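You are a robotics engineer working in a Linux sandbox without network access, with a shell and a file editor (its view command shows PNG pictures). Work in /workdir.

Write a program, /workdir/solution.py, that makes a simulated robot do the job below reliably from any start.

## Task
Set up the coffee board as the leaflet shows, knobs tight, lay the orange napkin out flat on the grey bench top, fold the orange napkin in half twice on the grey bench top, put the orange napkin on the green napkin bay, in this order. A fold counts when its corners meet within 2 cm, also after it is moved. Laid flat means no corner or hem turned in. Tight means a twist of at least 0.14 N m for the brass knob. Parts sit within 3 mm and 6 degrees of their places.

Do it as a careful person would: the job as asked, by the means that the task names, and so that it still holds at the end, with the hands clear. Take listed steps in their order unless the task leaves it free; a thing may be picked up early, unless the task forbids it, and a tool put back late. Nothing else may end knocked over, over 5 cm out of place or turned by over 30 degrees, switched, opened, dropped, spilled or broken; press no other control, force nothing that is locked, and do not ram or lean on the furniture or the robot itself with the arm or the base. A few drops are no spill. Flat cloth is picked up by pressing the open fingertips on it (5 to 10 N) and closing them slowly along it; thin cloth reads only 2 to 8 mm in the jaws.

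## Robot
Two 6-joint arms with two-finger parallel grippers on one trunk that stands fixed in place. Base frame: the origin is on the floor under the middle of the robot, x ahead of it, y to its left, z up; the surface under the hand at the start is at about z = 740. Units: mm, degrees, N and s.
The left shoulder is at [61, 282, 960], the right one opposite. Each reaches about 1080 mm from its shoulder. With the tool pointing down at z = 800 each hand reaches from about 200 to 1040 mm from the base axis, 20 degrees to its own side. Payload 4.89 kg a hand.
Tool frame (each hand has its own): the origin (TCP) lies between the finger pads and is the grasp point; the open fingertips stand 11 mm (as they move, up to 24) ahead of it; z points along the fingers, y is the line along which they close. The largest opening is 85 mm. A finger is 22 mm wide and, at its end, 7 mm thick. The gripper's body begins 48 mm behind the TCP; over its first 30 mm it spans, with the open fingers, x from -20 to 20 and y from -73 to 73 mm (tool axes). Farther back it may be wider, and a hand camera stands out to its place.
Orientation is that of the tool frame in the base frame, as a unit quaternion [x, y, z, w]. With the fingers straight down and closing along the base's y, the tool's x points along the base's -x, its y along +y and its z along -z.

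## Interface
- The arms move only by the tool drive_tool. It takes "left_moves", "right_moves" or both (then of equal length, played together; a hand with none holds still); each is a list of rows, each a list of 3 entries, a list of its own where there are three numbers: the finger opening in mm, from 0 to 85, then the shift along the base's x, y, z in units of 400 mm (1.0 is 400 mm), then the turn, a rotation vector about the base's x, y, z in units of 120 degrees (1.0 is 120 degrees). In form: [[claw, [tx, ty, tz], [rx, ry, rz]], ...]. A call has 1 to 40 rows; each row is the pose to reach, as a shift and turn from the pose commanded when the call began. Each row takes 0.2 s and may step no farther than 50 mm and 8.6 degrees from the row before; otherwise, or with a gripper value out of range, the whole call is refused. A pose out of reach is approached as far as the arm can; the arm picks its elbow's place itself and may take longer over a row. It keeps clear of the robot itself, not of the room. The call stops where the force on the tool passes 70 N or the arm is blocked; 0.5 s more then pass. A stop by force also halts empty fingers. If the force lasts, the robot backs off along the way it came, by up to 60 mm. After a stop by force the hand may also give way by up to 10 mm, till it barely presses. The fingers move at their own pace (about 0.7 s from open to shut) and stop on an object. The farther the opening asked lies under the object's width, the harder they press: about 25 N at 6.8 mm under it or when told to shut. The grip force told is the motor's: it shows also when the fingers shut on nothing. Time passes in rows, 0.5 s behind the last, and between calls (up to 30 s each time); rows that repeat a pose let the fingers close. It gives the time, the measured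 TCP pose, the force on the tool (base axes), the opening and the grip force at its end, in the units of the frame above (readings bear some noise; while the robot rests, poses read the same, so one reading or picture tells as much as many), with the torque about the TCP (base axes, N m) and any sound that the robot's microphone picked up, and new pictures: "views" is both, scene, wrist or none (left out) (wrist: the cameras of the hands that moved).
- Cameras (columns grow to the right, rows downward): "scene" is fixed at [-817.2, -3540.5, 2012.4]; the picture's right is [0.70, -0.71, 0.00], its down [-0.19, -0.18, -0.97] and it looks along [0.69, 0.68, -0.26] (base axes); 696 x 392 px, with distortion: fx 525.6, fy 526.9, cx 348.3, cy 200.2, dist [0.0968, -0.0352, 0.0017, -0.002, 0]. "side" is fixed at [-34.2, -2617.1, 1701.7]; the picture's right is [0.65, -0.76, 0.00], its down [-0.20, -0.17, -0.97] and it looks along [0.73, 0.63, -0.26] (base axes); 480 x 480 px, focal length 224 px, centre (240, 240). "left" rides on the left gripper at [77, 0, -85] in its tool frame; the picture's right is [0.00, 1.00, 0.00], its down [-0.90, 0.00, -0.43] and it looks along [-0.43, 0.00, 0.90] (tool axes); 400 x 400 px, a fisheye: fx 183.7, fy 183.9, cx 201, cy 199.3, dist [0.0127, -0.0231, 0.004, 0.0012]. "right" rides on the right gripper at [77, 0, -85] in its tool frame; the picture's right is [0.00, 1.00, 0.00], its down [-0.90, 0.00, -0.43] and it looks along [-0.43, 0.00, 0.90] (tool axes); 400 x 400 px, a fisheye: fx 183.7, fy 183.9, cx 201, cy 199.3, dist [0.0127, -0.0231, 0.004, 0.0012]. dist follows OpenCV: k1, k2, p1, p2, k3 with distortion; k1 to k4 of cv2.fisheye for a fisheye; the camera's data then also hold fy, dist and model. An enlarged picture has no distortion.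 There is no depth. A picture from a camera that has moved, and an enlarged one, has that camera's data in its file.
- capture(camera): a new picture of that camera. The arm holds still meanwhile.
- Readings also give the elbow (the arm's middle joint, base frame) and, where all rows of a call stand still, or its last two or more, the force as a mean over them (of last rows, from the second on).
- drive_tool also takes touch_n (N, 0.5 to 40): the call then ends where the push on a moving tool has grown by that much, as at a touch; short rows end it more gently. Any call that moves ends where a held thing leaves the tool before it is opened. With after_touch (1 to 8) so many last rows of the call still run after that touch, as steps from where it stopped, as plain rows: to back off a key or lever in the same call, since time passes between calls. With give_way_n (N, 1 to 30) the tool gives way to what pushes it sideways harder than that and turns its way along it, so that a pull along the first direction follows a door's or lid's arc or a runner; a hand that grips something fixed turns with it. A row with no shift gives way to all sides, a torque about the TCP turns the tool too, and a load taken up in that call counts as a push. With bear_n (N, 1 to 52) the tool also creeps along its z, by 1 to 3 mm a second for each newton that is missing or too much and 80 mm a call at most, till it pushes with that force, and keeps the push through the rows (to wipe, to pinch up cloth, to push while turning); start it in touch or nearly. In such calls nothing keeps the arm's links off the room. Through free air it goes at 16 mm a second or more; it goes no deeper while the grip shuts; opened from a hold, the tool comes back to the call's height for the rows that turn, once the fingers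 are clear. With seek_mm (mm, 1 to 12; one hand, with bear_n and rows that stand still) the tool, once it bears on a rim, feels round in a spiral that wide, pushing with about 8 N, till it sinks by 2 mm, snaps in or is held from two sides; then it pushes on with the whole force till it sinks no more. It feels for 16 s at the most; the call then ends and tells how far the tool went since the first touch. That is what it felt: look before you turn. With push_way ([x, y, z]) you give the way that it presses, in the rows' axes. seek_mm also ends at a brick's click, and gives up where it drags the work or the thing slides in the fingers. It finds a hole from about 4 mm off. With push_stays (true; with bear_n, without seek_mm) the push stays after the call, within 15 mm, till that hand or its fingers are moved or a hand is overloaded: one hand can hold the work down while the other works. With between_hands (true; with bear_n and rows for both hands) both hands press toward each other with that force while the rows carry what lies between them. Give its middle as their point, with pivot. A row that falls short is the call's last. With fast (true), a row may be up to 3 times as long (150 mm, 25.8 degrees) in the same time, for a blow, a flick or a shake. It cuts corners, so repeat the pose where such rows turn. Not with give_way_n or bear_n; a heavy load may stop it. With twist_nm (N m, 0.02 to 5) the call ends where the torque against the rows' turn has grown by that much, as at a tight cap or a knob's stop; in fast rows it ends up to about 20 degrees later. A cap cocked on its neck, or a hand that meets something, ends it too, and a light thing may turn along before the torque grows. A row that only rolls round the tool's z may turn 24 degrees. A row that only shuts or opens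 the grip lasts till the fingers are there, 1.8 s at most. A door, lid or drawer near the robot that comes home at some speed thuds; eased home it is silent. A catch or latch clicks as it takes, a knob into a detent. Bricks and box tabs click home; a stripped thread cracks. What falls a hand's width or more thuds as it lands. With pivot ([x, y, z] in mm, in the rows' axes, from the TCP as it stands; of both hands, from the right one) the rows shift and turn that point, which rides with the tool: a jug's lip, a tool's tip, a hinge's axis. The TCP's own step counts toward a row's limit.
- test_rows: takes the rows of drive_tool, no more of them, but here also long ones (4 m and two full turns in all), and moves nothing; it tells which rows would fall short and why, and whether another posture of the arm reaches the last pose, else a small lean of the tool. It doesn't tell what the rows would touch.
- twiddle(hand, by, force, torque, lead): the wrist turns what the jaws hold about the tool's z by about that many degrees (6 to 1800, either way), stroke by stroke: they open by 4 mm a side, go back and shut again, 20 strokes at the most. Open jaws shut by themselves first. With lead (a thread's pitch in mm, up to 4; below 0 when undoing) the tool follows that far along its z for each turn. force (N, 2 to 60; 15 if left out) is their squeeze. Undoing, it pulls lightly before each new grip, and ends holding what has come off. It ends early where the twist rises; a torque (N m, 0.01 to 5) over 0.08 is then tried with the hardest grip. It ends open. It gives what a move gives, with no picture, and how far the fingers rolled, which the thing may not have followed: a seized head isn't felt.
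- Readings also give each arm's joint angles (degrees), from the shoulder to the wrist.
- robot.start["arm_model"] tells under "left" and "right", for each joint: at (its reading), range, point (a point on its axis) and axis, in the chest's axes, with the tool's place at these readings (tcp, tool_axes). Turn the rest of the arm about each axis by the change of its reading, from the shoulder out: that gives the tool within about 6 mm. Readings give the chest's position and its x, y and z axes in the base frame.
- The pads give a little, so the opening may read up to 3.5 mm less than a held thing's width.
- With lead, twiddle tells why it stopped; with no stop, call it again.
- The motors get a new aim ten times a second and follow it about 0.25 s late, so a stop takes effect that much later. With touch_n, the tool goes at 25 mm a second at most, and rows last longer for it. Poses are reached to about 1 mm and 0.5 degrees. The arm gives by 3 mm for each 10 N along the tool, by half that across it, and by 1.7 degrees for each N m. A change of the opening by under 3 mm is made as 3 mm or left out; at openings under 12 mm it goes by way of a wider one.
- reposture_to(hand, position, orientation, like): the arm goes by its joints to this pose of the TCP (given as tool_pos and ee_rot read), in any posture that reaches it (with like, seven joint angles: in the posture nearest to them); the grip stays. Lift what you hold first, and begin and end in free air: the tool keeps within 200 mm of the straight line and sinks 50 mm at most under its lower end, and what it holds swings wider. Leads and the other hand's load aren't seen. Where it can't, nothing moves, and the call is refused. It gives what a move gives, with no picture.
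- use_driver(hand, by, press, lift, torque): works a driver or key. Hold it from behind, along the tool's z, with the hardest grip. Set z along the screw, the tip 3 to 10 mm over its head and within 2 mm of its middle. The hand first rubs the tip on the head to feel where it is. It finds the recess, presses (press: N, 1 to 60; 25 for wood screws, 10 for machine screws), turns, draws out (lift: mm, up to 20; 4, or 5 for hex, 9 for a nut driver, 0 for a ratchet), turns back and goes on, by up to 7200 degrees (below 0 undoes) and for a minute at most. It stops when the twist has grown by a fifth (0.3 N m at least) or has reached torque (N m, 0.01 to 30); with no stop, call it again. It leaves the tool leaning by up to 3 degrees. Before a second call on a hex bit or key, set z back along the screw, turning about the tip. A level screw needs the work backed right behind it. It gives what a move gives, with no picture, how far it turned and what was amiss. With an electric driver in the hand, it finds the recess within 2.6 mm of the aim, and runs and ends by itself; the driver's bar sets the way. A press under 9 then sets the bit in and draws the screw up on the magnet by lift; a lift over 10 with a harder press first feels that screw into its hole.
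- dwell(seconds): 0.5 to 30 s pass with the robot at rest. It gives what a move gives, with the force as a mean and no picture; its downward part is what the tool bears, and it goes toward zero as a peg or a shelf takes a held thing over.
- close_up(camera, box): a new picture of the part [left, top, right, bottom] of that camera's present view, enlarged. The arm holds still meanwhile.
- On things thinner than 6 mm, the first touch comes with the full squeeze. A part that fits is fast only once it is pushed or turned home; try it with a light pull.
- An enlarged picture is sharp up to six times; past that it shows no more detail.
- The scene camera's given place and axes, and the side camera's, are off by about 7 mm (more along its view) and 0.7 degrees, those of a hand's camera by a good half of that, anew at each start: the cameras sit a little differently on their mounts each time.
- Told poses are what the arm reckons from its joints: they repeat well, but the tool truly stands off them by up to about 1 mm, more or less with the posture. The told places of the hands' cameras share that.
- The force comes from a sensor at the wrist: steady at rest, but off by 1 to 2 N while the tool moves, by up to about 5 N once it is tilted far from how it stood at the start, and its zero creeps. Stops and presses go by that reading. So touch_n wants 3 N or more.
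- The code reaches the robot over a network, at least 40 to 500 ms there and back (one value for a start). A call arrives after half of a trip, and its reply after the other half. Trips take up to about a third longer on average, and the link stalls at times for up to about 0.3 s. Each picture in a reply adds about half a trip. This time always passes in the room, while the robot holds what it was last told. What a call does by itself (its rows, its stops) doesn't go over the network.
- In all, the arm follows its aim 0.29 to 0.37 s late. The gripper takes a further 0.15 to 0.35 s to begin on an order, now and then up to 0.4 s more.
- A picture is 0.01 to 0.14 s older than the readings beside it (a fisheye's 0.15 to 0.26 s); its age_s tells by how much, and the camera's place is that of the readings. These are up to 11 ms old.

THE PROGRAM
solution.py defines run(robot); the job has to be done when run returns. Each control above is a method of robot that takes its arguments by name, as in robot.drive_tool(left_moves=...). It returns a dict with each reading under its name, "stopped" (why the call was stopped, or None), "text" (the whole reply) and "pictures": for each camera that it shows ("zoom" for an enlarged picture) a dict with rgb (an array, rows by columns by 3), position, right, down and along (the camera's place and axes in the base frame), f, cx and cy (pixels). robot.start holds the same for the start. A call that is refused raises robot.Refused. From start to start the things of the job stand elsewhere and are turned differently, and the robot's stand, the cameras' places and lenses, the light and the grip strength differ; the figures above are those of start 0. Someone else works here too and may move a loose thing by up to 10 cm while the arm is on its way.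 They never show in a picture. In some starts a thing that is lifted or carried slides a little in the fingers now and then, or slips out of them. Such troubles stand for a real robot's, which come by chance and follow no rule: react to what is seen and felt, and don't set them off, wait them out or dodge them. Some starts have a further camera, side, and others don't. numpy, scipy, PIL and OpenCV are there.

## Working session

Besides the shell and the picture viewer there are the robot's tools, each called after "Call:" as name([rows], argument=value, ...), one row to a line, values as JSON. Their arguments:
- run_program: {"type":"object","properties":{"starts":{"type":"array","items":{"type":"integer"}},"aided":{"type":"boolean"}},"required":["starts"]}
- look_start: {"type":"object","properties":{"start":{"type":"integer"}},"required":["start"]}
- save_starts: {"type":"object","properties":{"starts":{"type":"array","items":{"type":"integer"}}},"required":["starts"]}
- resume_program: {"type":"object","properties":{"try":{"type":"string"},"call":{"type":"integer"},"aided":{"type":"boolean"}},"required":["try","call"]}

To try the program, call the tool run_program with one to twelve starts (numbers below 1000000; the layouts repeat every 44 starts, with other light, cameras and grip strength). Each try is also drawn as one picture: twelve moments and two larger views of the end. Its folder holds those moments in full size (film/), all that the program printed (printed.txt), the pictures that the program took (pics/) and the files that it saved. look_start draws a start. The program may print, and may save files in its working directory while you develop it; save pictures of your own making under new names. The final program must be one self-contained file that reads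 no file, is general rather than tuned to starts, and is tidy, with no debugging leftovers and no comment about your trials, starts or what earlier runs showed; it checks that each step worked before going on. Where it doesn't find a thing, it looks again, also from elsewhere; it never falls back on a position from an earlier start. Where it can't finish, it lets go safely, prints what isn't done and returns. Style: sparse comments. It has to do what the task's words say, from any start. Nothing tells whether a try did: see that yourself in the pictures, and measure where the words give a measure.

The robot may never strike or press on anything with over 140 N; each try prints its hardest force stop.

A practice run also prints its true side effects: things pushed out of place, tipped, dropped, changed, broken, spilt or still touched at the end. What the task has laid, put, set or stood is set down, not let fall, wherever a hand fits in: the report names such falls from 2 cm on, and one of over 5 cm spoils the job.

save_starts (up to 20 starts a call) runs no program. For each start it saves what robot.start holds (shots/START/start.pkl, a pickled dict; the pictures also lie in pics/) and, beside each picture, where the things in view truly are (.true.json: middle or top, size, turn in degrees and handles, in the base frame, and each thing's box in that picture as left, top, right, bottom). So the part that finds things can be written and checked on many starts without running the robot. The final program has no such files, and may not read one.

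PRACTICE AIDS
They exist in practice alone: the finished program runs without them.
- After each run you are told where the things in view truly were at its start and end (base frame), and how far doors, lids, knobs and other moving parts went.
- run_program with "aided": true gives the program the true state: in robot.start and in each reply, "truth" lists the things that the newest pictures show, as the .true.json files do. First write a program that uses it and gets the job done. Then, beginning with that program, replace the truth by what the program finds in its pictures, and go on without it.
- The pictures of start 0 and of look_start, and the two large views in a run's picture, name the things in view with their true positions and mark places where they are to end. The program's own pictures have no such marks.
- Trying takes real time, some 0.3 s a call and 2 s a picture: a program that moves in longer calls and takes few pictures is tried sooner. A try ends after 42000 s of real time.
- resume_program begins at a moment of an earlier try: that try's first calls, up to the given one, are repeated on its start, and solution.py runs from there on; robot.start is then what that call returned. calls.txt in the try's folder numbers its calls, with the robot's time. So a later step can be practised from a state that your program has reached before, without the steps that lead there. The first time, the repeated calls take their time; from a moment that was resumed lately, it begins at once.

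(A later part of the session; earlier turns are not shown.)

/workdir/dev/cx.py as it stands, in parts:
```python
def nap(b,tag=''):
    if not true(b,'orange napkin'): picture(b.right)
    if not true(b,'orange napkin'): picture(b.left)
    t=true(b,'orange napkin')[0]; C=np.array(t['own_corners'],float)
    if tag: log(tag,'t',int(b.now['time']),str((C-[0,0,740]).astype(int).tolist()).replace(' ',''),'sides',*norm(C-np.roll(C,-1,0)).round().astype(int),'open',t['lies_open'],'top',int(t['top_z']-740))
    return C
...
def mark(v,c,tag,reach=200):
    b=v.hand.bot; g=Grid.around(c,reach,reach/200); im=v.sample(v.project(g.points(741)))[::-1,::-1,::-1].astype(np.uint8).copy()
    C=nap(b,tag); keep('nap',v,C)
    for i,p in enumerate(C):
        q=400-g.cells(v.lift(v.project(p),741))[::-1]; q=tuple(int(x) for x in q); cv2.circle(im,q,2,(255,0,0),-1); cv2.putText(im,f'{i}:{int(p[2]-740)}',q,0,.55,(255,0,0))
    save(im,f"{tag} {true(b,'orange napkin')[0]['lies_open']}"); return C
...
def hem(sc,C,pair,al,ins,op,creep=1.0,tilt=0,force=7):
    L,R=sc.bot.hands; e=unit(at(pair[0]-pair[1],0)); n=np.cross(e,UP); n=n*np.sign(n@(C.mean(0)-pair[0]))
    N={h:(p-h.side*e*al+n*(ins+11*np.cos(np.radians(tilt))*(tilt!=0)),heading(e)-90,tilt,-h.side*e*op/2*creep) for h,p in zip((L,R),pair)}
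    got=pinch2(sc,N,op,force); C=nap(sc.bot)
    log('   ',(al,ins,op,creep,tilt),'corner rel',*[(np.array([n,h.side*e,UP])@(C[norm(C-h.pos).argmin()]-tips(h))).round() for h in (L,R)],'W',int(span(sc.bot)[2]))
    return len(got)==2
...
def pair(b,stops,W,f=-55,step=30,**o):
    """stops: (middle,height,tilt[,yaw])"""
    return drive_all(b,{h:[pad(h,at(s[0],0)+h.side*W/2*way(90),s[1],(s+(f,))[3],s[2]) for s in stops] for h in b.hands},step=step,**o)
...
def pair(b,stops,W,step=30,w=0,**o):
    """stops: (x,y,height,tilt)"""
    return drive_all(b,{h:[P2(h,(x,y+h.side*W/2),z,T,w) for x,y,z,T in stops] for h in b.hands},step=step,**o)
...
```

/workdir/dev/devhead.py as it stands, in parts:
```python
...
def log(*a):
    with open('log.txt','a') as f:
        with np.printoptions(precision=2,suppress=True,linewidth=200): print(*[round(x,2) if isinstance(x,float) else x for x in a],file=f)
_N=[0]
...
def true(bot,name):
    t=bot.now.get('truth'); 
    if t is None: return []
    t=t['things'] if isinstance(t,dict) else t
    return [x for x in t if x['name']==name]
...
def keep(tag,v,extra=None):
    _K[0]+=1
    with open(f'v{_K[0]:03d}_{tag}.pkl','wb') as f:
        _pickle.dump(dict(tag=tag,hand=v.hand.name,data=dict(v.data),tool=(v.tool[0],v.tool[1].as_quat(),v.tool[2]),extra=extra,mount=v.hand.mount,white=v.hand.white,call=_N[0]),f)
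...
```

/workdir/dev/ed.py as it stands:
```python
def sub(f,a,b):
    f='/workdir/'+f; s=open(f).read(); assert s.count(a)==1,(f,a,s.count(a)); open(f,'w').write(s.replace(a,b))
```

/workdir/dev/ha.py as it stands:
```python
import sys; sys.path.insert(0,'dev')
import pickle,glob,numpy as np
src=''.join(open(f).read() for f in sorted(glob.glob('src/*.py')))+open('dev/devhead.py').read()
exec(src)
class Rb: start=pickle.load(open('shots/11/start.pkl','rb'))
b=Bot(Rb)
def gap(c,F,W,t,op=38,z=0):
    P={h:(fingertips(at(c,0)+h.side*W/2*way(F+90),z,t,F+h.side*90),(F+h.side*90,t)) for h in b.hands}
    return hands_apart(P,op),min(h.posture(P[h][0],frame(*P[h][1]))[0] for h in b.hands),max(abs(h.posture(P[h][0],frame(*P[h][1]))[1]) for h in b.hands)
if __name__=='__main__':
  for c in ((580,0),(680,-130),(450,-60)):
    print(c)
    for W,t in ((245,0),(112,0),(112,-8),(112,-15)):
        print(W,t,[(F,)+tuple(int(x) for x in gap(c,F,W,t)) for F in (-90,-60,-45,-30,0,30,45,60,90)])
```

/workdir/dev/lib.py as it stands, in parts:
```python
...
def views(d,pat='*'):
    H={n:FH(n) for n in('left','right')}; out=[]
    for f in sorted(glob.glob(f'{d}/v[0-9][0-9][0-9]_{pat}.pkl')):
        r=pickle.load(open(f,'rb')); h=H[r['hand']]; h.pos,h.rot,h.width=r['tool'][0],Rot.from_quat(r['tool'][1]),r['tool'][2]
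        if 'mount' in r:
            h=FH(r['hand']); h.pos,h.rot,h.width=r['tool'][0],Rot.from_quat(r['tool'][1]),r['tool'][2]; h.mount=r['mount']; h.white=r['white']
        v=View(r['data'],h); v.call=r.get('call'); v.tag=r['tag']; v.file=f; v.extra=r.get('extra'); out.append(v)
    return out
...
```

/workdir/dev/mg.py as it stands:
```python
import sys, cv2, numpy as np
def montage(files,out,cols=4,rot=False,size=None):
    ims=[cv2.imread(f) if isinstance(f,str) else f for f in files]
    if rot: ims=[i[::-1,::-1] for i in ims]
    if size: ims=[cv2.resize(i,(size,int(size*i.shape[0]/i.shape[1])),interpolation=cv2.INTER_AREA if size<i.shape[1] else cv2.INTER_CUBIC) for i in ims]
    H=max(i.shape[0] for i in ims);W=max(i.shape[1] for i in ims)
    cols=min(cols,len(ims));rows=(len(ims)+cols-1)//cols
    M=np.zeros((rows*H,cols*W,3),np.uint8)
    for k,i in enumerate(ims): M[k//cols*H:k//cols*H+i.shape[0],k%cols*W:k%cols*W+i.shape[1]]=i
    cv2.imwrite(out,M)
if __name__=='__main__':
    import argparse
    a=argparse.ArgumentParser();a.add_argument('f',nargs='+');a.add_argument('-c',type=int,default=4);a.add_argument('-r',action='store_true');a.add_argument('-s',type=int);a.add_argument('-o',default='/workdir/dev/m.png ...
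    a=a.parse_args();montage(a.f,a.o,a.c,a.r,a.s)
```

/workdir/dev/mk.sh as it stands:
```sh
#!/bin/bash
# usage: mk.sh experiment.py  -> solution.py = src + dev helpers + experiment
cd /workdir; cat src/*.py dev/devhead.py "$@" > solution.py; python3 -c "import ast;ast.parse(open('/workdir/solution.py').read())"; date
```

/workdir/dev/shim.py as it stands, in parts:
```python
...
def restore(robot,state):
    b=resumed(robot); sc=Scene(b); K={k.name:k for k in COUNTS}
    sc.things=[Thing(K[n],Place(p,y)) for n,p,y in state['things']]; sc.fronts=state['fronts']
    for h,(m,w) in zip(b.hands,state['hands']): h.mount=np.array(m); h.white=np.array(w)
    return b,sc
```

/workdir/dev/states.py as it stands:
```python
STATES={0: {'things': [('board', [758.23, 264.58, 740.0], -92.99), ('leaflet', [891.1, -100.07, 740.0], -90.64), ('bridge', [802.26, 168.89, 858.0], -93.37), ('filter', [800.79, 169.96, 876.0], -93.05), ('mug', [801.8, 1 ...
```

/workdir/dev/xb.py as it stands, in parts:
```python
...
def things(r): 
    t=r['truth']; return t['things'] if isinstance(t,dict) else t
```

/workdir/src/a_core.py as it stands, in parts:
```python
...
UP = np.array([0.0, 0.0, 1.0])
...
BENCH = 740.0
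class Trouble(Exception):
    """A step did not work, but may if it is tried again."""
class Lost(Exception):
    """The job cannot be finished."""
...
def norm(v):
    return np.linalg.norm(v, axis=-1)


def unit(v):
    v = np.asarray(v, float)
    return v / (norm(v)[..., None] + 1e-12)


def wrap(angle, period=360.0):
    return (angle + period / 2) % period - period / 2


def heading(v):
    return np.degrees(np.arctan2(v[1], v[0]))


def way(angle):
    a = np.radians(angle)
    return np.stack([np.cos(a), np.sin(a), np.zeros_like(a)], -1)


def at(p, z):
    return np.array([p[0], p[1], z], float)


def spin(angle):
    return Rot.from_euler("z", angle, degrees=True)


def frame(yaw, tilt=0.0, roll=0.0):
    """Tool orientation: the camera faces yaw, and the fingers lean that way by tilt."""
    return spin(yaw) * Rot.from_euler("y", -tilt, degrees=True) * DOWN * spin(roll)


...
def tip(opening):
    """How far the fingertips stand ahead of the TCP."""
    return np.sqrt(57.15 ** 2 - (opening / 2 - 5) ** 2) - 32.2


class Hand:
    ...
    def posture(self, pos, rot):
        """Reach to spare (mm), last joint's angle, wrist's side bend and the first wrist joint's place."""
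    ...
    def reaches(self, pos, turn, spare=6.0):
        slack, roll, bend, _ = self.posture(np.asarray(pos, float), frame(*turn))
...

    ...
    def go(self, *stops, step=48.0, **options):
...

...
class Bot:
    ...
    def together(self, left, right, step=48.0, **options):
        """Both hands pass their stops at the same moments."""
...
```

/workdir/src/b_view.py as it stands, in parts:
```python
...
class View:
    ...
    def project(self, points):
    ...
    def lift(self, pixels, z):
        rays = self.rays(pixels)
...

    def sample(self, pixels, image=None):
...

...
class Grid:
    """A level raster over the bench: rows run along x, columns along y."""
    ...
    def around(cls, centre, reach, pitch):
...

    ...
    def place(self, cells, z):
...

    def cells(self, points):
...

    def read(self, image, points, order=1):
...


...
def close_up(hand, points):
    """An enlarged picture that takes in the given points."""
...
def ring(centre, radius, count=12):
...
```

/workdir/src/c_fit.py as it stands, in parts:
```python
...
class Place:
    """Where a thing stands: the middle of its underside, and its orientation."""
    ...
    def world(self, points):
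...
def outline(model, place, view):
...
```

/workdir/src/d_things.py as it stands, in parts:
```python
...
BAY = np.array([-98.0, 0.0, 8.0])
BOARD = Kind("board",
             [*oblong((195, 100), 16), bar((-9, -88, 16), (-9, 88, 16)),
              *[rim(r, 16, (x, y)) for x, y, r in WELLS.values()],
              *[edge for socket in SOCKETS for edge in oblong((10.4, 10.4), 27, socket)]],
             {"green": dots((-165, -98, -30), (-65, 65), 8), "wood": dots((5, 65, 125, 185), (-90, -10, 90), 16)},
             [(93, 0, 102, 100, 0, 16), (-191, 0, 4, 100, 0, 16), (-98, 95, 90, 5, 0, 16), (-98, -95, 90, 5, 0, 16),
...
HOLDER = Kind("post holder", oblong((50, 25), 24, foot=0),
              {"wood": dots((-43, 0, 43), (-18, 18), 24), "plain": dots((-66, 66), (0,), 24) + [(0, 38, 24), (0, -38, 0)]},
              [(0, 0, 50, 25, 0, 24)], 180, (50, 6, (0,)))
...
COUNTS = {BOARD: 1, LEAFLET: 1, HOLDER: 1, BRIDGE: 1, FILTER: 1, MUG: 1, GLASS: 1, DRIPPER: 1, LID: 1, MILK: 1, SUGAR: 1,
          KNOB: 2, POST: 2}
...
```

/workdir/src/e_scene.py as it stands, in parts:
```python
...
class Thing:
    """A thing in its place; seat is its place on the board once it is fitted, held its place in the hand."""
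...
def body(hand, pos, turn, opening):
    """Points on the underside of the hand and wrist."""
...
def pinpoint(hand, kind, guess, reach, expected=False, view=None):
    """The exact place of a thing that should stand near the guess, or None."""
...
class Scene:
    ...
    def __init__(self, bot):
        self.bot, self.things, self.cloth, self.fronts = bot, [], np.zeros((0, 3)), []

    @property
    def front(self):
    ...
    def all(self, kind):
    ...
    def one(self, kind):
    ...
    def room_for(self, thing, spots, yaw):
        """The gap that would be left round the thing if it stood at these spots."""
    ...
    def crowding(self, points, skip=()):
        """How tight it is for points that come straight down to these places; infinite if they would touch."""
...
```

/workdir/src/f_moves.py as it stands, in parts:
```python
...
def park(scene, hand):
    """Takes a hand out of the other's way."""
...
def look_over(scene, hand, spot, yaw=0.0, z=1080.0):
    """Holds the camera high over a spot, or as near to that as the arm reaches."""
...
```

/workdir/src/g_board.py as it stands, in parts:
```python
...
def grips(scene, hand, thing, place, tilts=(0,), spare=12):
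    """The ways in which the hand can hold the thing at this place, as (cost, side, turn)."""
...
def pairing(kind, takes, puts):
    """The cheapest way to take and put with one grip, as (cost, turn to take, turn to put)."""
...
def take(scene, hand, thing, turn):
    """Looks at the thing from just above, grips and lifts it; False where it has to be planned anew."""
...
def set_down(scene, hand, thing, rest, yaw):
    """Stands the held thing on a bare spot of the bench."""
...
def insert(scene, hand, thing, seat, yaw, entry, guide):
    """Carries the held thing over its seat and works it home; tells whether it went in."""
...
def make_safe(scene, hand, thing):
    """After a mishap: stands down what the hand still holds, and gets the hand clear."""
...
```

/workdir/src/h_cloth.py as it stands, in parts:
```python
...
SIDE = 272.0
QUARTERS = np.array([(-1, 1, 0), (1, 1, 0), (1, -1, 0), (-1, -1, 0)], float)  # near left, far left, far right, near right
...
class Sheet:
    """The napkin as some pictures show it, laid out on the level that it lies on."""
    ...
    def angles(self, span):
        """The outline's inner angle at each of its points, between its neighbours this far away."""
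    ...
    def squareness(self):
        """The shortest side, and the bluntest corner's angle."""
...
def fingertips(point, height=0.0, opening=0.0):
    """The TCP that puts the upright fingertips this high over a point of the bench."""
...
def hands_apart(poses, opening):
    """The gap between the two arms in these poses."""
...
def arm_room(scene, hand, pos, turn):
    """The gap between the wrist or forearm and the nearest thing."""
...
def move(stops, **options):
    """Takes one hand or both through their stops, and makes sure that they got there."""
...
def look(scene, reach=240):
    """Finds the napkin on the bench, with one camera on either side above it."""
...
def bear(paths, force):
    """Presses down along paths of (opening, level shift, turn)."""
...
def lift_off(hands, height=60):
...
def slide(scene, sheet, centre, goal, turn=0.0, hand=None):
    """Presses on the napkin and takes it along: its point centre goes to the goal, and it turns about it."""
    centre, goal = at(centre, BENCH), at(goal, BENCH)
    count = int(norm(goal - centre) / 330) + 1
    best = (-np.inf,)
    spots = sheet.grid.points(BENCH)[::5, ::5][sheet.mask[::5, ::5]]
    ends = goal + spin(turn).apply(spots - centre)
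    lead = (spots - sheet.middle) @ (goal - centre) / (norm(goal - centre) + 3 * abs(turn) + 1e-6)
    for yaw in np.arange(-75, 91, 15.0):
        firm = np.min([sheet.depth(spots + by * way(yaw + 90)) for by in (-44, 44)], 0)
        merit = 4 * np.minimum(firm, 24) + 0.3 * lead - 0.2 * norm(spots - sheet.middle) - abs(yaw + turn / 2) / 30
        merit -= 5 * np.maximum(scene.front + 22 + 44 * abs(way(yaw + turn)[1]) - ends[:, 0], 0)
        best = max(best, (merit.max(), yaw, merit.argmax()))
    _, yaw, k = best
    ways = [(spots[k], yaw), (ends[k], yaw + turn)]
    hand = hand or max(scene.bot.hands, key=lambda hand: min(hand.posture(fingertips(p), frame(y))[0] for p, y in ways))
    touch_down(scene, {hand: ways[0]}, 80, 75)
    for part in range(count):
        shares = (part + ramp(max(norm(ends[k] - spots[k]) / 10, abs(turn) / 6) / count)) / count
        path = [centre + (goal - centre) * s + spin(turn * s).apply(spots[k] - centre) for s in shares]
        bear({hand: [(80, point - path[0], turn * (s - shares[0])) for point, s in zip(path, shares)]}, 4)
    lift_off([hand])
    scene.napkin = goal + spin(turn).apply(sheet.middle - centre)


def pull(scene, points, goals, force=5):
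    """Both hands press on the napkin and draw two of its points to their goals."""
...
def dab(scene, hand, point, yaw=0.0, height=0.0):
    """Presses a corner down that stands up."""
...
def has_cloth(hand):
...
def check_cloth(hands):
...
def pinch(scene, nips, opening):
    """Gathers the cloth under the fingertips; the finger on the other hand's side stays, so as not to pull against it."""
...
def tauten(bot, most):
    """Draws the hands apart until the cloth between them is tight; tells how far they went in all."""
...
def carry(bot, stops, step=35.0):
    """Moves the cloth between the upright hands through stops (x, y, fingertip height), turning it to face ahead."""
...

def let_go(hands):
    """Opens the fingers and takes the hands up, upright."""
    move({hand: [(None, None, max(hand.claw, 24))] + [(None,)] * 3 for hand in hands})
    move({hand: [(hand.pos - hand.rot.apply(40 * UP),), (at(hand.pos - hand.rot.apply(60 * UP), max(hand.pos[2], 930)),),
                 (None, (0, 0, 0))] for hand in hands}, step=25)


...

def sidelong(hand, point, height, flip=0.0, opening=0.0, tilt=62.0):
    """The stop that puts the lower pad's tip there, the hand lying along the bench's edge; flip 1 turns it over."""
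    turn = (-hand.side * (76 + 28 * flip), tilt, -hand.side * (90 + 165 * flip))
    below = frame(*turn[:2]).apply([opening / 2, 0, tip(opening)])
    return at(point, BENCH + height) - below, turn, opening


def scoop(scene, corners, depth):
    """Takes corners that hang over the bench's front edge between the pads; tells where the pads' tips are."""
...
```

```bash
cd /workdir && python3 - <<'E'
import sys; sys.path.insert(0,'dev')
from ed import sub
sub('src/h_cloth.py','''def sidelong(hand, point, height, flip=0.0, opening=0.0, tilt=62.0):
    """The stop that puts the lower pad's tip there, the hand lying along the bench's edge; flip 1 turns it over."""
    turn = (-hand.side * (76 + 28 * flip), tilt, -hand.side * (90 + 165 * flip))
''','''def sidelong(hand, point, height, flip=0.0, opening=0.0):
    """The stop that puts the lower pad's tip there, the hand lying along the bench's edge; flip 1 turns it over."""
    turn = (-hand.side * (76 + 28 * flip), 62 - 7 * flip, -hand.side * (90 + 165 * flip))
''')
sub('src/h_cloth.py','''def let_go(hands):
    """Opens the fingers and takes the hands up, upright."""
    move({hand: [(None, None, max(hand.claw, 24))] + [(None,)] * 3 for hand in hands})
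    move({hand: [(hand.pos - hand.rot.apply(40 * UP),), (at(hand.pos - hand.rot.apply(60 * UP), max(hand.pos[2], 930)),),
                 (None, (0, 0, 0))] for hand in hands}, step=25)
''','''def draw_back(hands):
    """Draws the open fingers out lengthwise, and takes the hands up and upright."""
    backs = {hand: hand.pos - hand.rot.apply(50 * UP) for hand in hands}
    move({hand: [(back,)] for hand, back in backs.items()}, step=12)
    move({hand: [(at(back, max(back[2], 900)),), (at(back, max(back[2], 960)), (0, 0, 0))] for hand, back in backs.items()})
''')
sub('src/h_cloth.py','''    scene.napkin = goal + spin(turn).apply(sheet.middle - centre)
''','''    scene.napkin, scene.hems = goal + spin(turn).apply(sheet.middle - centre), scene.hems + turn
''')
sub('src/e_scene.py','''        self.bot, self.things, self.cloth, self.fronts = bot, [], np.zeros((0, 3)), []
''','''        self.bot, self.things, self.cloth, self.fronts = bot, [], np.zeros((0, 3)), []
        self.napkin, self.hems = None, 0.0  # the napkin's middle, and the way that its loose corners point
''')
E
cat > src/i_napkin.py <<'E'
# ---------------------------------------------------------------- laying the napkin flat

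def workplace(scene):
    """The middle of the bare bench beside the board, where both hands reach."""
    return np.array([scene.front + 165, scene.one(BOARD).place.pos[1] - 390, BENCH])


def nip(sheet, index, other, hand):
    """Point and yaw for a pinch with one finger on this tip of the outline and one as near as may be on the hem."""
    line = sheet.outline
    inward = unit(sum(unit(line[(index + by) % len(line)] - line[index]) for by in (-12, -7, 7, 12)))
    outer = line[index] + 11 * inward
    turns = np.arange(-75, 76, 5.0)
    bearings = heading(line[other] - line[index]) + turns
    firm = np.min([sheet.depth(outer + by * way(bearings)) for by in (25, 47)], 0)
    bearing = bearings[(np.minimum(firm, 9) - np.abs(turns) / 12).argmax()]
    return outer + 23.5 * way(bearing), wrap(bearing + 90 * hand.side)


def choose_hem(sheet, tried, chance):
    """The two tips of the outline that most likely end one hem, the left one first."""
    line, (index, angles), options = sheet.outline, sheet.tips(), []
    for (a, angle_a), (b, angle_b) in itertools.permutations(zip(index, angles), 2):
        steps, chord = (b - a) % len(line), norm(line[a] - line[b])
        length = norm(np.diff(line[np.linspace(a, a + steps, 9).astype(int) % len(line)], axis=0)).sum()
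        between = angles[((index - a) % len(line) > 0) & ((index - a) % len(line) < steps)]
        cost = (max(angle_a - 95, 0) + max(angle_b - 95, 0)) / 25 + np.maximum(135 - between, 0).sum() / 30
        cost += max(length - 285, 0) / 25 + max(255 - length, 0) / 60 + (length - chord) / 50
        cost += 1.5 * all(norm(tried - line[k]).min() < 55 for k in (a, b)) + 100 * (chord < 175)
        options.append((cost + chance.uniform(0, 0.4), *sorted((a, b), key=lambda k: -line[k, 1])))
    if not options:
        raise Trouble("the napkin shows no corners")
    log('  hem', [(round(float(c), 1), line[a, :2].astype(int).tolist(), line[b, :2].astype(int).tolist()) for c, a, b in sorted(options)[:2]])  #dev
    return min(options)[1:]


def roomy(scene, pins, opening):
    """Whether both hands can stand upright on these points together."""
    poses = {hand: (fingertips(point, 4), (yaw, 0)) for hand, (point, yaw) in pins.items()}
    return hands_apart(poses, opening) > 0 and all(
        hand.reaches(pos + 60 * UP, turn) and pos[0] > scene.front + 14 and scene.crowding(body(hand, pos, turn, opening)) < 0.9
        for hand, (pos, turn) in poses.items())


def farthest(scene, ys, height):
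    """How far ahead both hands can hold the napkin at this height."""
    x = scene.front + 295
    while not all(hand.reaches(fingertips((x, y), height), (0, 0)) for hand, y in zip(scene.bot.hands, ys)) and x > 600:
        x -= 5
    return x


def lay_out(scene, sheet, tried, chance):
    """Lifts the napkin by two of its tips, draws it tight and lays it down trailing; tells where the tips now lie."""
    bot, front = scene.bot, scene.front
    ends = choose_hem(sheet, tried, chance)
    nips = {hand: nip(sheet, end, other, hand) for hand, end, other in zip(bot.hands, ends, ends[::-1])}
    left, right = sheet.outline[list(ends)]
    facing = heading(left - right) - 90
    ahead = (sheet.middle - left) @ way(facing) > 0
    sketch(scene, sheet, 'round', [point for point, _ in nips.values()])  #dev
    if abs(facing) > 65 or not roomy(scene, nips, 40):
        goal = workplace(scene)
        slide(scene, sheet, sheet.middle, goal, -facing)
        return goal + spin(-facing).apply(tried - sheet.middle)
    pinch(scene, nips, 40)
    for hand in [hand for hand in bot.hands if not has_cloth(hand)]:
        point, yaw = nips[hand]
        pinch(scene, {hand: (point + 8 * way(yaw - 90 * hand.side) + 8 * unit(sheet.middle - point), yaw)}, 56)
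    check_cloth(bot.hands)
    held(scene, 'pinched')  #dev
    middle, left_y = (bot.left.pos + bot.right.pos) / 2, workplace(scene)[1] + 100
    apart = norm((bot.left.pos - bot.right.pos)[:2])
    y = left_y - max(apart / 2, 130)
    carry(bot, [(min(middle[0], front + 200), min(middle[1], y), 150), (front + 150, y, 310)])
    apart += tauten(bot, 360 - apart)
    check_cloth(bot.hands)
    y, ys = left_y - apart / 2, (left_y, left_y - apart)
    if ahead:
        x = farthest(scene, ys, 255)
        carry(bot, [(x - 30, y, 300), (x, y, 255), (x, y, 255), (front + 40, y, 3)], step=25)
    else:
        x = farthest(scene, ys, 3)
        carry(bot, [(front - 40, y, 310), (front - 40, y, 130), (front + 50, y, 50), (x - 50, y, 20), (x, y, 3)], step=30)
    held(scene, 'laid')  #dev
    claws = [0] * 3 + [12] * 2 + list(range(16, 41, 4)) + [40] * 2
    bear({hand: [(claw, way(hand.turn[0] + 90 * hand.side) * claw / 2, 0) for claw in claws] for hand in bot.hands}, 4)
    lift_off(bot.hands)
    scene.napkin = at((workplace(scene)[0], y), BENCH)
    return np.array([at(hand.pos + [0, 15 * hand.side, 0], BENCH) for hand in bot.hands])


def stretch(scene, sheet, corners):
    """Draws the shorter diagonal out, which takes out ripples and skew."""
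    ends = min(corners[[0, 2]], corners[[1, 3]], key=lambda pair: norm(pair[0] - pair[1]))
    ends = np.array([at(end, BENCH) for end in ends])
    points = ends + 22 * unit(sheet.middle - ends)
    goals = points + unit(ends - ends[::-1]) * np.clip((SIDE * 2 ** 0.5 - norm(ends[0] - ends[1])) / 2, 4, 28)
    if abs(sheet.place.yaw) < 25 and all(roomy(scene, {hand: (point, 0) for hand, point in zip(scene.bot.hands, spots)}, 16)
                                         for spots in (points, goals)):
        pull(scene, points, goals)
    else:
        slide(scene, sheet, sheet.middle, workplace(scene), -sheet.place.yaw)


def look_on_bench(scene, reach=240):
    """Looks at the napkin, after drawing it back if it hangs over the bench's edge."""
    for _ in range(4):
        sheet = look(scene, reach)
        if not sheet.overhangs:
            break
        slide(scene, sheet, sheet.middle, sheet.middle + [65, 0, 0])
    return sheet


def flatten(scene):
    tried, chance, pulls = np.zeros((1, 3)), np.random.default_rng(int(scene.bot.now["time"])), 0
    for _ in range(32):
        try:
            sheet = look_on_bench(scene)
            side, angle = sheet.squareness()
            sketch(scene, sheet, 'look')  #dev
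            if sheet.share > 0.7 and side > 200 and angle < 128:
                corners = sheet.corners()
                diagonal = norm(corners[:2] - corners[2:]).min()
                if sheet.share > 0.9 and side > 245 and angle < 118 and diagonal > (368 if pulls < 4 else 355):
                    return
                if pulls < 5:
                    pulls += 1
                    stretch(scene, sheet, corners)
                    continue
            pulls, tried = 0, lay_out(scene, sheet, tried, chance)
        except Trouble as trouble:
            log(' trouble', trouble)  #dev
            put_down(scene)
    raise Lost("the napkin would not lie flat")


def put_down(scene):
    """After a mishap: lays down whatever of the napkin a hand still holds, and gets the hands clear."""
    hands = [hand for hand in scene.bot.hands if has_cloth(hand)]
    for hand in scene.bot.hands:
        if hand.pos[0] < scene.front + 20 and hand.pos[2] < BENCH + 60 and hand not in hands:
            hand.go((hand.pos + [-15, 60 * hand.side, 0],), step=15)
        if hand not in hands:
            hand.go((None, None, max(hand.claw, 30)), (None,), (None,))
            draw_back([hand])
    if len(hands) == 2:
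        hands[0].go((None, None, 30), (None,), (None,), (None,))
        draw_back(hands[:1])
    for hand in hands[-1:]:
        spot = workplace(scene)
        hand.go((at(hand.pos, max(hand.pos[2], 900)), (0, 0, 0)))
        park(scene, hand.other)
        hand.go((fingertips(hand.pos, 380),), (fingertips(spot + [0, 130 * hand.side, 0], 380),),
                (fingertips(spot - [0, 110 * hand.side, 0], 12),), (None, None, 30), (None,), (None,), (None,), step=35)
        lift_off([hand], 100)
        scene.napkin = spot


# ---------------------------------------------------------------- folding and stowing it

def folding_line(scene):
    """The y at which the napkin can be folded without the left arm coming near the coffee things."""
    left, board = scene.bot.left, scene.one(BOARD).place.pos[1]
    for y in np.arange(board - 480, board - 601, -10):
        pos, turn, _ = sidelong(left, (scene.front + 175, y + 110), 17, 1)
        if min(arm_room(scene, left, pos - frame(*turn).apply(back * UP), turn) for back in (0, 50)) > 8:
            break
    return y


def has_folds(sheet, count):
    """Whether the outline is that of a napkin neatly folded so many times."""
    sizes = np.sort(sheet.size) - [(SIDE, SIDE), (SIDE / 2, SIDE), (SIDE / 2, SIDE / 2)][count]
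    return (np.abs(sizes) < 24).all() and sheet.share * SIDE ** 2 > 0.84 * sheet.size.prod()


def offer(scene, sheet, folds, hems):
    """Turns the loose corners the given way and slides the near ones over the bench's edge; tells where all four lie."""
    for attempt in range(5):
        scene.hems = hems + sheet.place.yaw + 90 * round((scene.hems - hems - sheet.place.yaw) / 90) if folds else sheet.place.yaw
        turn = wrap(hems - scene.hems)
        depth = sheet.size[round((turn + sheet.place.yaw) / 90) % 2]
        goal = at((scene.front + 28 + depth / 2, folding_line(scene)), BENCH)
        if abs(turn) < 3 + attempt and (np.abs(goal - sheet.place.pos) < (30, 15, 1)).all():
            break
        slide(scene, sheet, sheet.place.pos, goal, turn)
        sheet = look_on_bench(scene, (240, 200, 160)[folds])
        sketch(scene, sheet, 'lined')  #dev
        if not has_folds(sheet, folds):
            raise Trouble("the napkin lost its shape on the way")
    corners = sheet.corners()
    shift = [scene.front - 18 - corners[[0] if folds == 2 else [0, 3], 0].mean(), 0, 0]
    slide(scene, sheet, sheet.place.pos, sheet.place.pos + shift, -np.clip(sheet.place.yaw, -4, 4))
    corners = sheet.place.pos + shift + spin(-np.clip(sheet.place.yaw, -4, 4)).apply(corners - sheet.place.pos)
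    judge(scene, 'edge', corners)  #dev
    return corners


def far_corners(scene, expected):
    """Where the far corners lie, as seen by the hands that hold the near ones."""
    centre = at(np.mean(expected, 0), BENCH)
    area = np.concatenate([ring(at(corner, BENCH), 70, 8) for corner in expected])
    sheet = Sheet(scene, [close_up(hand, area) for hand in scene.bot.hands], centre, 230)
    corners = np.array([sheet.corner(sheet.outline[(sheet.outline @ outward).argmax()], outward) for outward in unit(QUARTERS[1:3])])
    sketch(scene, sheet, 'far', corners)  #dev
    judge(scene, 'far', corners)  #dev
    if norm(corners - expected).max() > 60:
        raise Trouble("the napkin's far half did not stay flat")
    return corners


def fold(scene, sheet, folds):
    """Takes the near corners by their faces and turns them over onto the far ones."""
    hands, front = scene.bot.hands, scene.front
    corners = offer(scene, sheet, folds, 90 * folds)
    near, far = corners[[0, 3]], corners[[1, 2]]
    tips = np.array(list(scoop(scene, dict(zip(hands, near)), 26 - 2 * folds).values()))
    check_cloth(hands)
    held(scene, 'scooped')  #dev
    beyond = (near - tips) * [-1, 1, 0] + [4 + 3 * folds, 0, 0]
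    tips[:, 1] -= [1.5, -1.5]

    def swing(spots, stops, step=25):
        move({hand: [sidelong(hand, spot + [x, 0, 0], height, flip) for x, height, flip in stops] + [(None,)]
              for hand, spot in zip(hands, spots)}, step=step)
        check_cloth(hands)

    swing(tips, [(0, 40, 0.08), (5, 90, 0.25), (12, 130, 0.44)])
    far = far_corners(scene, far * [0, 1, 1] + [front + 180, 0, 0])
    excess = far[:, 0].mean() - front - 175
    if excess > 8:
        swing(tips, [(12 - excess, 130, 0.44)])
        far -= [excess, 0, 0]
    for stops in ([(-95, 118, 0.61), (-65, 100, 0.72)], [(-45, 82, 0.78), (-12, 40, 0.94), (-3, 24, 1), (0, 17, 1)]):
        spots = far - beyond
        spots[:, 1] -= np.array([0.5, -0.5]) * max((spots - tips)[0, 1] - (spots - tips)[1, 1] - 4, 0)
        swing(spots, stops, 16)
        far = far_corners(scene, far) if stops[-1][2] < 1 else far
    held(scene, 'placed')  #dev
    move({hand: [sidelong(hand, spot, 17, 1, 18)] * 4 for hand, spot in zip(hands, spots)})
    draw_back(hands)
    scene.napkin, scene.hems = at(far.mean(0) - [65, 0, 0], BENCH), 45.0 * folds
    held(scene, 'free')  #dev
    for hand, corner, inward in zip(hands[:2 - folds], far, -QUARTERS[1:3]):
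        dab(scene, hand, corner + 9 * inward)
    held(scene, 'dabbed')  #dev


def hanging(point, rise, reach=168.0):
    """The stop that holds the folded napkin's diagonal at this rise over the point that its closed corner lies on."""
    diagonal = way(-45)
    rot = Rot.from_rotvec(np.cross(UP, diagonal) * np.interp(rise, (5, 90), (45, 88)), degrees=True) * frame(-76, 90, -90)
    fingers = rot.apply(UP)
    turn = (heading(fingers), np.degrees(np.arccos(-fingers[2])))
    roll = heading((frame(*turn).inv() * rot).apply([1, 0, 0]))
    pad = point + reach * (UP * np.sin(np.radians(rise)) - diagonal * np.cos(np.radians(rise))) + 14 * way(-135)
    return pad - tip(0) * fingers, (*turn, wrap(roll + 90) - 90)


def stow(scene, sheet):
    """Carries the folded napkin by its four loose corners and lays it in the bay."""
    hand, board = scene.bot.left, scene.one(BOARD)
    corners = offer(scene, sheet, 2, 135)
    length = norm((corners[0] - corners[2])[:2])
    scoop(scene, {hand: corners[0]}, 28)
    check_cloth([hand])
    held(scene, 'scooped')  #dev
    start, reach = at(corners[0] + length * way(-45), BENCH), length - 24
    end = board.place.world(BAY) + length / 2 * way(-45)
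    over = at((scene.front + 70, end[1]), BENCH + 90)
    move({hand: [hanging(start, rise, reach) for rise in (10, 25, 45, 65, 80)] + [hanging(start + 80 * UP, 80, reach)]}, step=22)
    check_cloth([hand])
    held(scene, 'hanging')  #dev
    move({hand: [hanging(point, 80, reach) for point in (over, end + 80 * UP, end + 20 * UP)] + [(None,)] * 3}, step=35)
    check_cloth([hand])
    move({hand: [hanging(end + drag * way(-45), rise, reach) for rise, drag in ((72, 12), (55, 12), (38, 9), (20, 5), (6, 0))]
          + [(None,)]}, step=14)
    held(scene, 'placed')  #dev
    move({hand: [(hand.pos + 7 * UP, None, 20)] + [(None,)] * 3})
    draw_back([hand])
    held(scene, 'free')  #dev
    dab(scene, hand, end - (length - 13) * way(-45), 0, 10)
    look_over(scene, hand, board.place.world(BAY), z=1000)
    sheet = Sheet(scene, [close_up(hand, ring(board.place.world(BAY), 135))], board.place.world(BAY), 140, board)
    sketch(scene, sheet, 'bay')  #dev
    if sheet.overhangs or not has_folds(sheet, 2):
        raise Lost("the napkin does not lie neatly in its bay")


def fold_and_stow(scene):
    """Each step begins with a look; a napkin that has lost its shape is laid flat anew."""
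    scene.napkin, folds = scene.cloth.mean(0) if len(scene.cloth) else workplace(scene), None
    for _ in range(14):
        try:
            if folds is None:
                flatten(scene)
                log('FLAT', scene.bot.now['time'])  #dev
                folds = 0
            sheet = look_on_bench(scene, (240, 200, 160)[folds])
            sketch(scene, sheet, f'folds {folds}')  #dev
            if not has_folds(sheet, folds):
                folds = None
            elif folds == 2:
                return stow(scene, sheet)
            else:
                fold(scene, sheet, folds)
                folds += 1
        except Trouble as trouble:
            log(' trouble', trouble)  #dev
            put_down(scene)
    raise Lost("the napkin could not be folded neatly")


# ---------------------------------------------------------------- making room

def move_holder(scene, rests):
    """Stands the empty post holder on the handiest of these places."""
    holder = scene.one(HOLDER)
    for _ in range(6):
        options = [(*pairing(HOLDER, grips(scene, hand, holder, holder.place, (0, 15, 30)), grips(scene, hand, holder, rest, (0, 15, 30))),
                    hand, rest) for hand in scene.bot.hands for rest in rests]
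        _, *turns, hand, rest = min(options, key=lambda option: option[0])
        if not turns:
            break
        try:
            park(scene, hand.other)
            if take(scene, hand, holder, turns[0]):
                set_down(scene, hand, holder, rest, turns[1][0])
                holder.place = pinpoint(hand, HOLDER, holder.place, 8, True) or holder.place
                log('holder at', holder.place.pos, holder.place.yaw, 'for', rest.pos, rest.yaw)  #dev
                if norm(holder.place.pos - rest.pos) < 15:
                    return
        except Trouble:
            make_safe(scene, hand, holder)
    raise Lost("the post holder could not be moved")


def clear_bench(scene):
    """Sets the post holder back if it stands where the napkin is to lie; tells whether it did."""
    holder, line = scene.one(HOLDER), scene.front + 350
    depth = np.ptp(holder.place.world(HOLDER.shell)[:, 0]) / 2
    if holder.place.pos[0] - depth > line:
        return False
    spots = [at((line + depth + 10, holder.place.pos[1] - by), BENCH) for by in range(0, 250, 50)]
    move_holder(scene, [Place(spot, holder.place.yaw) for spot in spots if scene.room_for(holder, spot, holder.place.yaw) > 15])
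    return True
E
cat > dev/naph.py <<'E'
# ---- napkin dev helpers
_S=[0]
def _nap(scene):
    t=true(scene.bot,'orange napkin')
    return (np.array(t[0]['own_corners'],float),t[0]) if t else (None,None)
def _fmt(A): return str(np.round(A).astype(int).tolist()).replace(' ','')
def sketch(scene,sheet,tag,marks=()):
    C,t=_nap(scene); v=sheet.views[-1]; r=max(110,sheet.size.max()/2+50) if tag!='far' else 200; g=Grid.around(sheet.place.pos,r,r/150)
    im=v.sample(v.project(g.points(sheet.level)))[:301,:301][::-1,::-1,::-1].astype(np.uint8).copy()
    px=lambda p:tuple(int(x) for x in 300-g.cells(p)[::-1])
    for p in sheet.outline[::3]: cv2.circle(im,px(p),0,(0,255,255),-1)
    for k,a in zip(*sheet.tips()): cv2.putText(im,str(int(a)),px(sheet.outline[k]),0,.4,(0,0,0))
    for p in marks: cv2.circle(im,px(p),5,(0,255,0),2)
    txt=f'{tag} sh {sheet.share:.2f} size {_fmt(sheet.size)} yaw {sheet.place.yaw:.0f} at {_fmt(sheet.place.pos[:2])} sq {_fmt(sheet.squareness())}'
    if C is not None:
        for i,p in enumerate(C):
            q=px(v.lift(v.project(p),sheet.level)); cv2.circle(im,q,2,(255,0,0),-1); cv2.putText(im,f'{i}:{int(p[2]-740)}',(q[0]-8,q[1]+13),0,.4,(255,0,0))
        txt+=f" | open {t['lies_open']} "+_state(C,t)
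    _S[0]+=1
    if tag not in('round','far'): log(f's{_S[0]} t{int(scene.bot.now["time"])} c{_N[0]}',txt)
    cv2.putText(im,f"{_S[0]} {tag} {t['lies_open'] if t else round(sheet.share,2)}",(2,16),0,.55,(0,0,0),2); cv2.imwrite(f's{_S[0]:02d}_{tag.split()[0]}.png',im)
    if tag not in('round','lined'):
        for w in sheet.views: keep('sheet_'+tag.split()[0],w,C)
def _state(C,t):
    d=norm(C[:,None]-C)
    if d.max()<70: return f'SPREAD {d.max():.0f} xy {norm((C[:,None]-C)[...,:2]).max():.0f} '+_fmt(C-at(C.mean(0),740))+f" top {t['top_z']-740:.0f}"
    s=norm(C-np.roll(C,-1,0))
    for k in (0,1):
        if max(s[k],s[k+2])<70: return 'PAIRS '+' '.join(_fmt((lambda a,b:a-b if a[2]>b[2] else b-a)(C[i],C[(i+1)%4]))+f'={s[i]:.0f}' for i in sorted((k,k+2),key=lambda i:-C[i,1]))+f" top {t['top_z']-740:.0f}"
    return f'sides {_fmt(s)} diag {d[0,2]:.0f} {d[1,3]:.0f} z {_fmt(C[:,2]-740)}'
def held(scene,tag):
    C,t=_nap(scene)
    if C is None: return
    hs=[h for h in scene.bot.hands if h.claw==0 and h.width>.7]
    rel=[_fmt(frame(*h.turn[:2]).inv().apply(C[norm(C-h.pos).argmin()]-h.pos)-tip(0)*UP)+f'#{norm(C-h.pos).argmin()}' for h in hs]
    log('  ',tag,f'c{_N[0]}',*rel,[h.width for h in hs],_state(C,t))
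def judge(scene,tag,corners):
    C,t=_nap(scene)
    if C is not None: log('  ',tag,'x',_fmt(corners[:,0]-scene.front-4),'true-est',*[_fmt(C[norm(C-c)<max(25,norm(C-c).min()+.1)]-c) for c in corners])
E
cat > dev/n1.py <<'E'
import traceback
def run(robot):
    b,sc=restore(robot,STATES[11]); sc.cloth=np.array([[560,-20,740.]])
    try: fold_and_stow(sc); log('NAPKIN DONE',b.now['time'])
    except Exception as e: log('TROUBLE',traceback.format_exc())
E
cat > dev/k4.py <<'E'
exec(open('dev/ha.py').read().split("def gap(")[0]); exec(open('dev/states.py').read()); exec(open('dev/naph.py').read())
L,R=b.hands; K={k.name:k for k in COUNTS}
np.set_printoptions(precision=0,suppress=True)
for s in STATES:
    sc=Scene(b); sc.things=[Thing(K[n],Place(p,y)) for n,p,y in STATES[s]['things'] if n!='post holder']; sc.fronts=STATES[s]['fronts']; by=sc.one(BOARD).place.pos[1]
    w=workplace(sc); print(s,sc.front,folding_line(sc)-by,farthest(sc,(w[1]+100,w[1]-100),255)-sc.front,farthest(sc,(w[1]+100,w[1]-100),3)-sc.front,
      [roomy(sc,{L:(w+[a*120,120,0],0),R:(w+[-a*120,-120,0],0)},16) for a in (1,-1)])
    end=sc.one(BOARD).place.world(BAY)+95*way(-45)
    if s in(4,11):
      for r in (80,55,20,6):
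        p,t=hanging(end,r); print('   ',r,p-end,np.array(t),np.array(L.posture(p,frame(*t))[:3]),round(arm_room(sc,L,p,t)),sc.crowding(body(L,p,t,20)))
      for r in (10,45,80):
        p,t=hanging(at((sc.front+115,folding_line(sc)-65),740),r); print('   lift',r,np.array(t),np.array(L.posture(p,frame(*t))[:3]))
E
python3 dev/k4.py
```

```text
0 471.0 -520.0 295.0 295.0 [True, True]
4 522.0 -590.0 265.0 295.0 [True, True]
    80 [-23.  22. 186.] [-123.   32. -166.] [ 50. -30. -23.] 179 0.00013714489972614367
    55 [-74.  72. 158.] [-106.   36. -145.] [139. -18. -30.] 210 5.361488536633866e-06
    20 [-122.  120.   74.] [ -90.   47. -124.] [230.  -1. -42.] 132 2.76559271971814e-07
    6 [-130.  128.   33.] [ -86.   52. -118.] [248.   6. -47.] 94 0.4149978907602398
   lift 10 [ -87.   51. -119.] [227. -84. -36.]
   lift 45 [-100.   39. -138.] [139. -83. -33.]
   lift 80 [-123.   32. -166.] [-27. -84. -31.]
11 421.0 -520.0 295.0 295.0 [True, True]
    80 [-23.  22. 186.] [-123.   32. -166.] [104. -18. -18.] 179 0.00011132900969421485
    55 [-74.  72. 158.] [-106.   36. -145.] [172.  -4. -25.] 211 5.523924975745819e-06
    20 [-122.  120.   74.] [ -90.   47. -124.] [235.  16. -35.] 132 3.109243674240784e-07
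    6 [-130.  128.   33.] [ -86.   52. -118.] [244.  24. -39.] 93 0.4830229707046163
   lift 10 [ -87.   51. -119.] [111. -67. -44.]
   lift 45 [-100.   39. -138.] [212. -70. -37.]
   lift 80 [-123.   32. -166.] [200. -74. -32.]
6 471.0 -530.0 295.0 295.0 [True, True]
5 472.0 -520.0 295.0 295.0 [True, True]
35 421.0 -480.0 295.0 295.0 [True, True]
```

```bash
cd /workdir && python3 - <<'E'
import sys; sys.path.insert(0,'dev')
from ed import sub
sub('src/i_napkin.py','''def offer(scene, sheet, folds, hems):''','''def offer(scene, sheet, folds, hems, y):''')
sub('src/i_napkin.py','''depth / 2, folding_line(scene)), BENCH)''','''depth / 2, y), BENCH)''')
sub('src/i_napkin.py','''offer(scene, sheet, folds, 90 * folds)''','''offer(scene, sheet, folds, 90 * folds, folding_line(scene))''')
sub('src/i_napkin.py','''offer(scene, sheet, 2, 135)''','''offer(scene, sheet, 2, 135, workplace(scene)[1])''')
sub('src/i_napkin.py','''(20, 5), (6, 0))]''','''(20, 5), (7, 0))]''')
E
cat > dev/nl.sh <<'E'
#!/bin/bash
# napkin log + montage of a run folder (default last)
d=${1:-$(ls -d /workdir/runs/* | tail -1)}; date; sed -n '/^BOARD DONE/,$p' $d/log.txt | grep -v -E '^STATE|^   check|^ board' > /tmp/l.txt; [ -s /tmp/l.txt ] || cp $d/log.txt /tmp/l.txt
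sed 's/array(//g;s/np.float64//g' /tmp/l.txt | cut -c1-${4:-230}; python3 /workdir/dev/mg.py $d/s[0-9]*.png -c ${2:-6} -s ${3:-260}; tail -1 $d/calls.txt
E
chmod +x dev/nl.sh; dev/mk.sh dev/shim.py dev/states.py dev/naph.py dev/n1.py
```

```text
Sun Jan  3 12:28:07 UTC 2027
```

Call:
resume_program(try="053_start11", call=401, aided=true)

```text
start 11: the program ran to its end; ended at 3923 s after 962 calls; force stops 0; side effects: none; picture: runs/054_start11/film.png
truly, at the start (base frame, mm): coffee board middle [710.0, 403.0, 753.0], turned -92.0 degrees; stand bridge middle [789.0, -297.0, 745.0], turned -67.0 degrees; coffee dripper middle [494.0, 313.0, 771.0], turned 4.0 degrees; stand post middle [875.0, -75.0, 811.0], turned -75.0 degrees; stand post middle [889.0, -129.0, 811.0], turned -75.0 degrees; mesh filter middle [532.0, 417.0, 762.0], turned -110.0 degrees; enamel mug middle [517.0, 558.0, 770.0], turned 144.0 degrees; sugar pot middle [578.0, 654.0, 760.0], turned 146.0 degrees; milk pot middle [482.0, 159.0, 767.0], turned -42.0 degrees; small water glass middle [560.0, 229.0, 771.0], turned -94.0 degrees; sugar pot lid middle [557.0, 745.0, 752.0], turned 114.0 degrees; brass knob middle [766.0, 54.0, 748.0], turned 0.0 degrees; brass knob middle [632.0, -79.0, 748.0], turned -6.0 degrees; orange napkin middle [561.0, -20.0, 757.0], its own corners [[672.0, 48.0, 741.0], [658.0, -9.0, 741.0], [432.0, -57.0, 741.0], [542.0, -39.0, 767.0]], 27% lying open; grey bench top top [780.0, 200.0, 740.0], turned -90.0 degrees; green napkin bay top [714.0, 500.0, 748.0], turned -92.0 degrees
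truly, at the end (base frame, mm): coffee board middle [707.0, 403.0, 753.0], turned -93.0 degrees; stand bridge middle [751.0, 308.0, 863.0], turned 88.0 degrees; coffee dripper middle [751.0, 309.0, 887.0], turned 76.0 degrees; stand post middle [753.0, 366.0, 813.0], turned -3.0 degrees; stand post middle [749.0, 252.0, 813.0], turned -94.0 degrees; mesh filter middle [752.0, 309.0, 898.0], turned -52.0 degrees; enamel mug middle [740.0, 309.0, 778.0], turned -93.0 degrees; sugar pot middle [648.0, 375.0, 768.0], turned 145.0 degrees; milk pot middle [645.0, 310.0, 775.0], turned -14.0 degrees; small water glass middle [642.0, 248.0, 779.0], turned -36.0 degrees; sugar pot lid middle [648.0, 375.0, 793.0], turned 36.0 degrees; brass knob middle [753.0, 366.0, 876.0], turned -11.0 degrees; brass knob middle [749.0, 252.0, 876.0], turned 34.0 degrees; orange napkin middle [700.0, 516.0, 752.0], its own corners [[631.0, 581.0, 749.0], [636.0, 581.0, 750.0], [640.0, 580.0, 754.0], [643.0, 581.0, 760.0]], 27% lying open; grey bench top top [780.0, 200.0, 740.0], turned -90.0 degrees; green napkin bay top [712.0, 501.0, 748.0], turned -93.0 degrees
```

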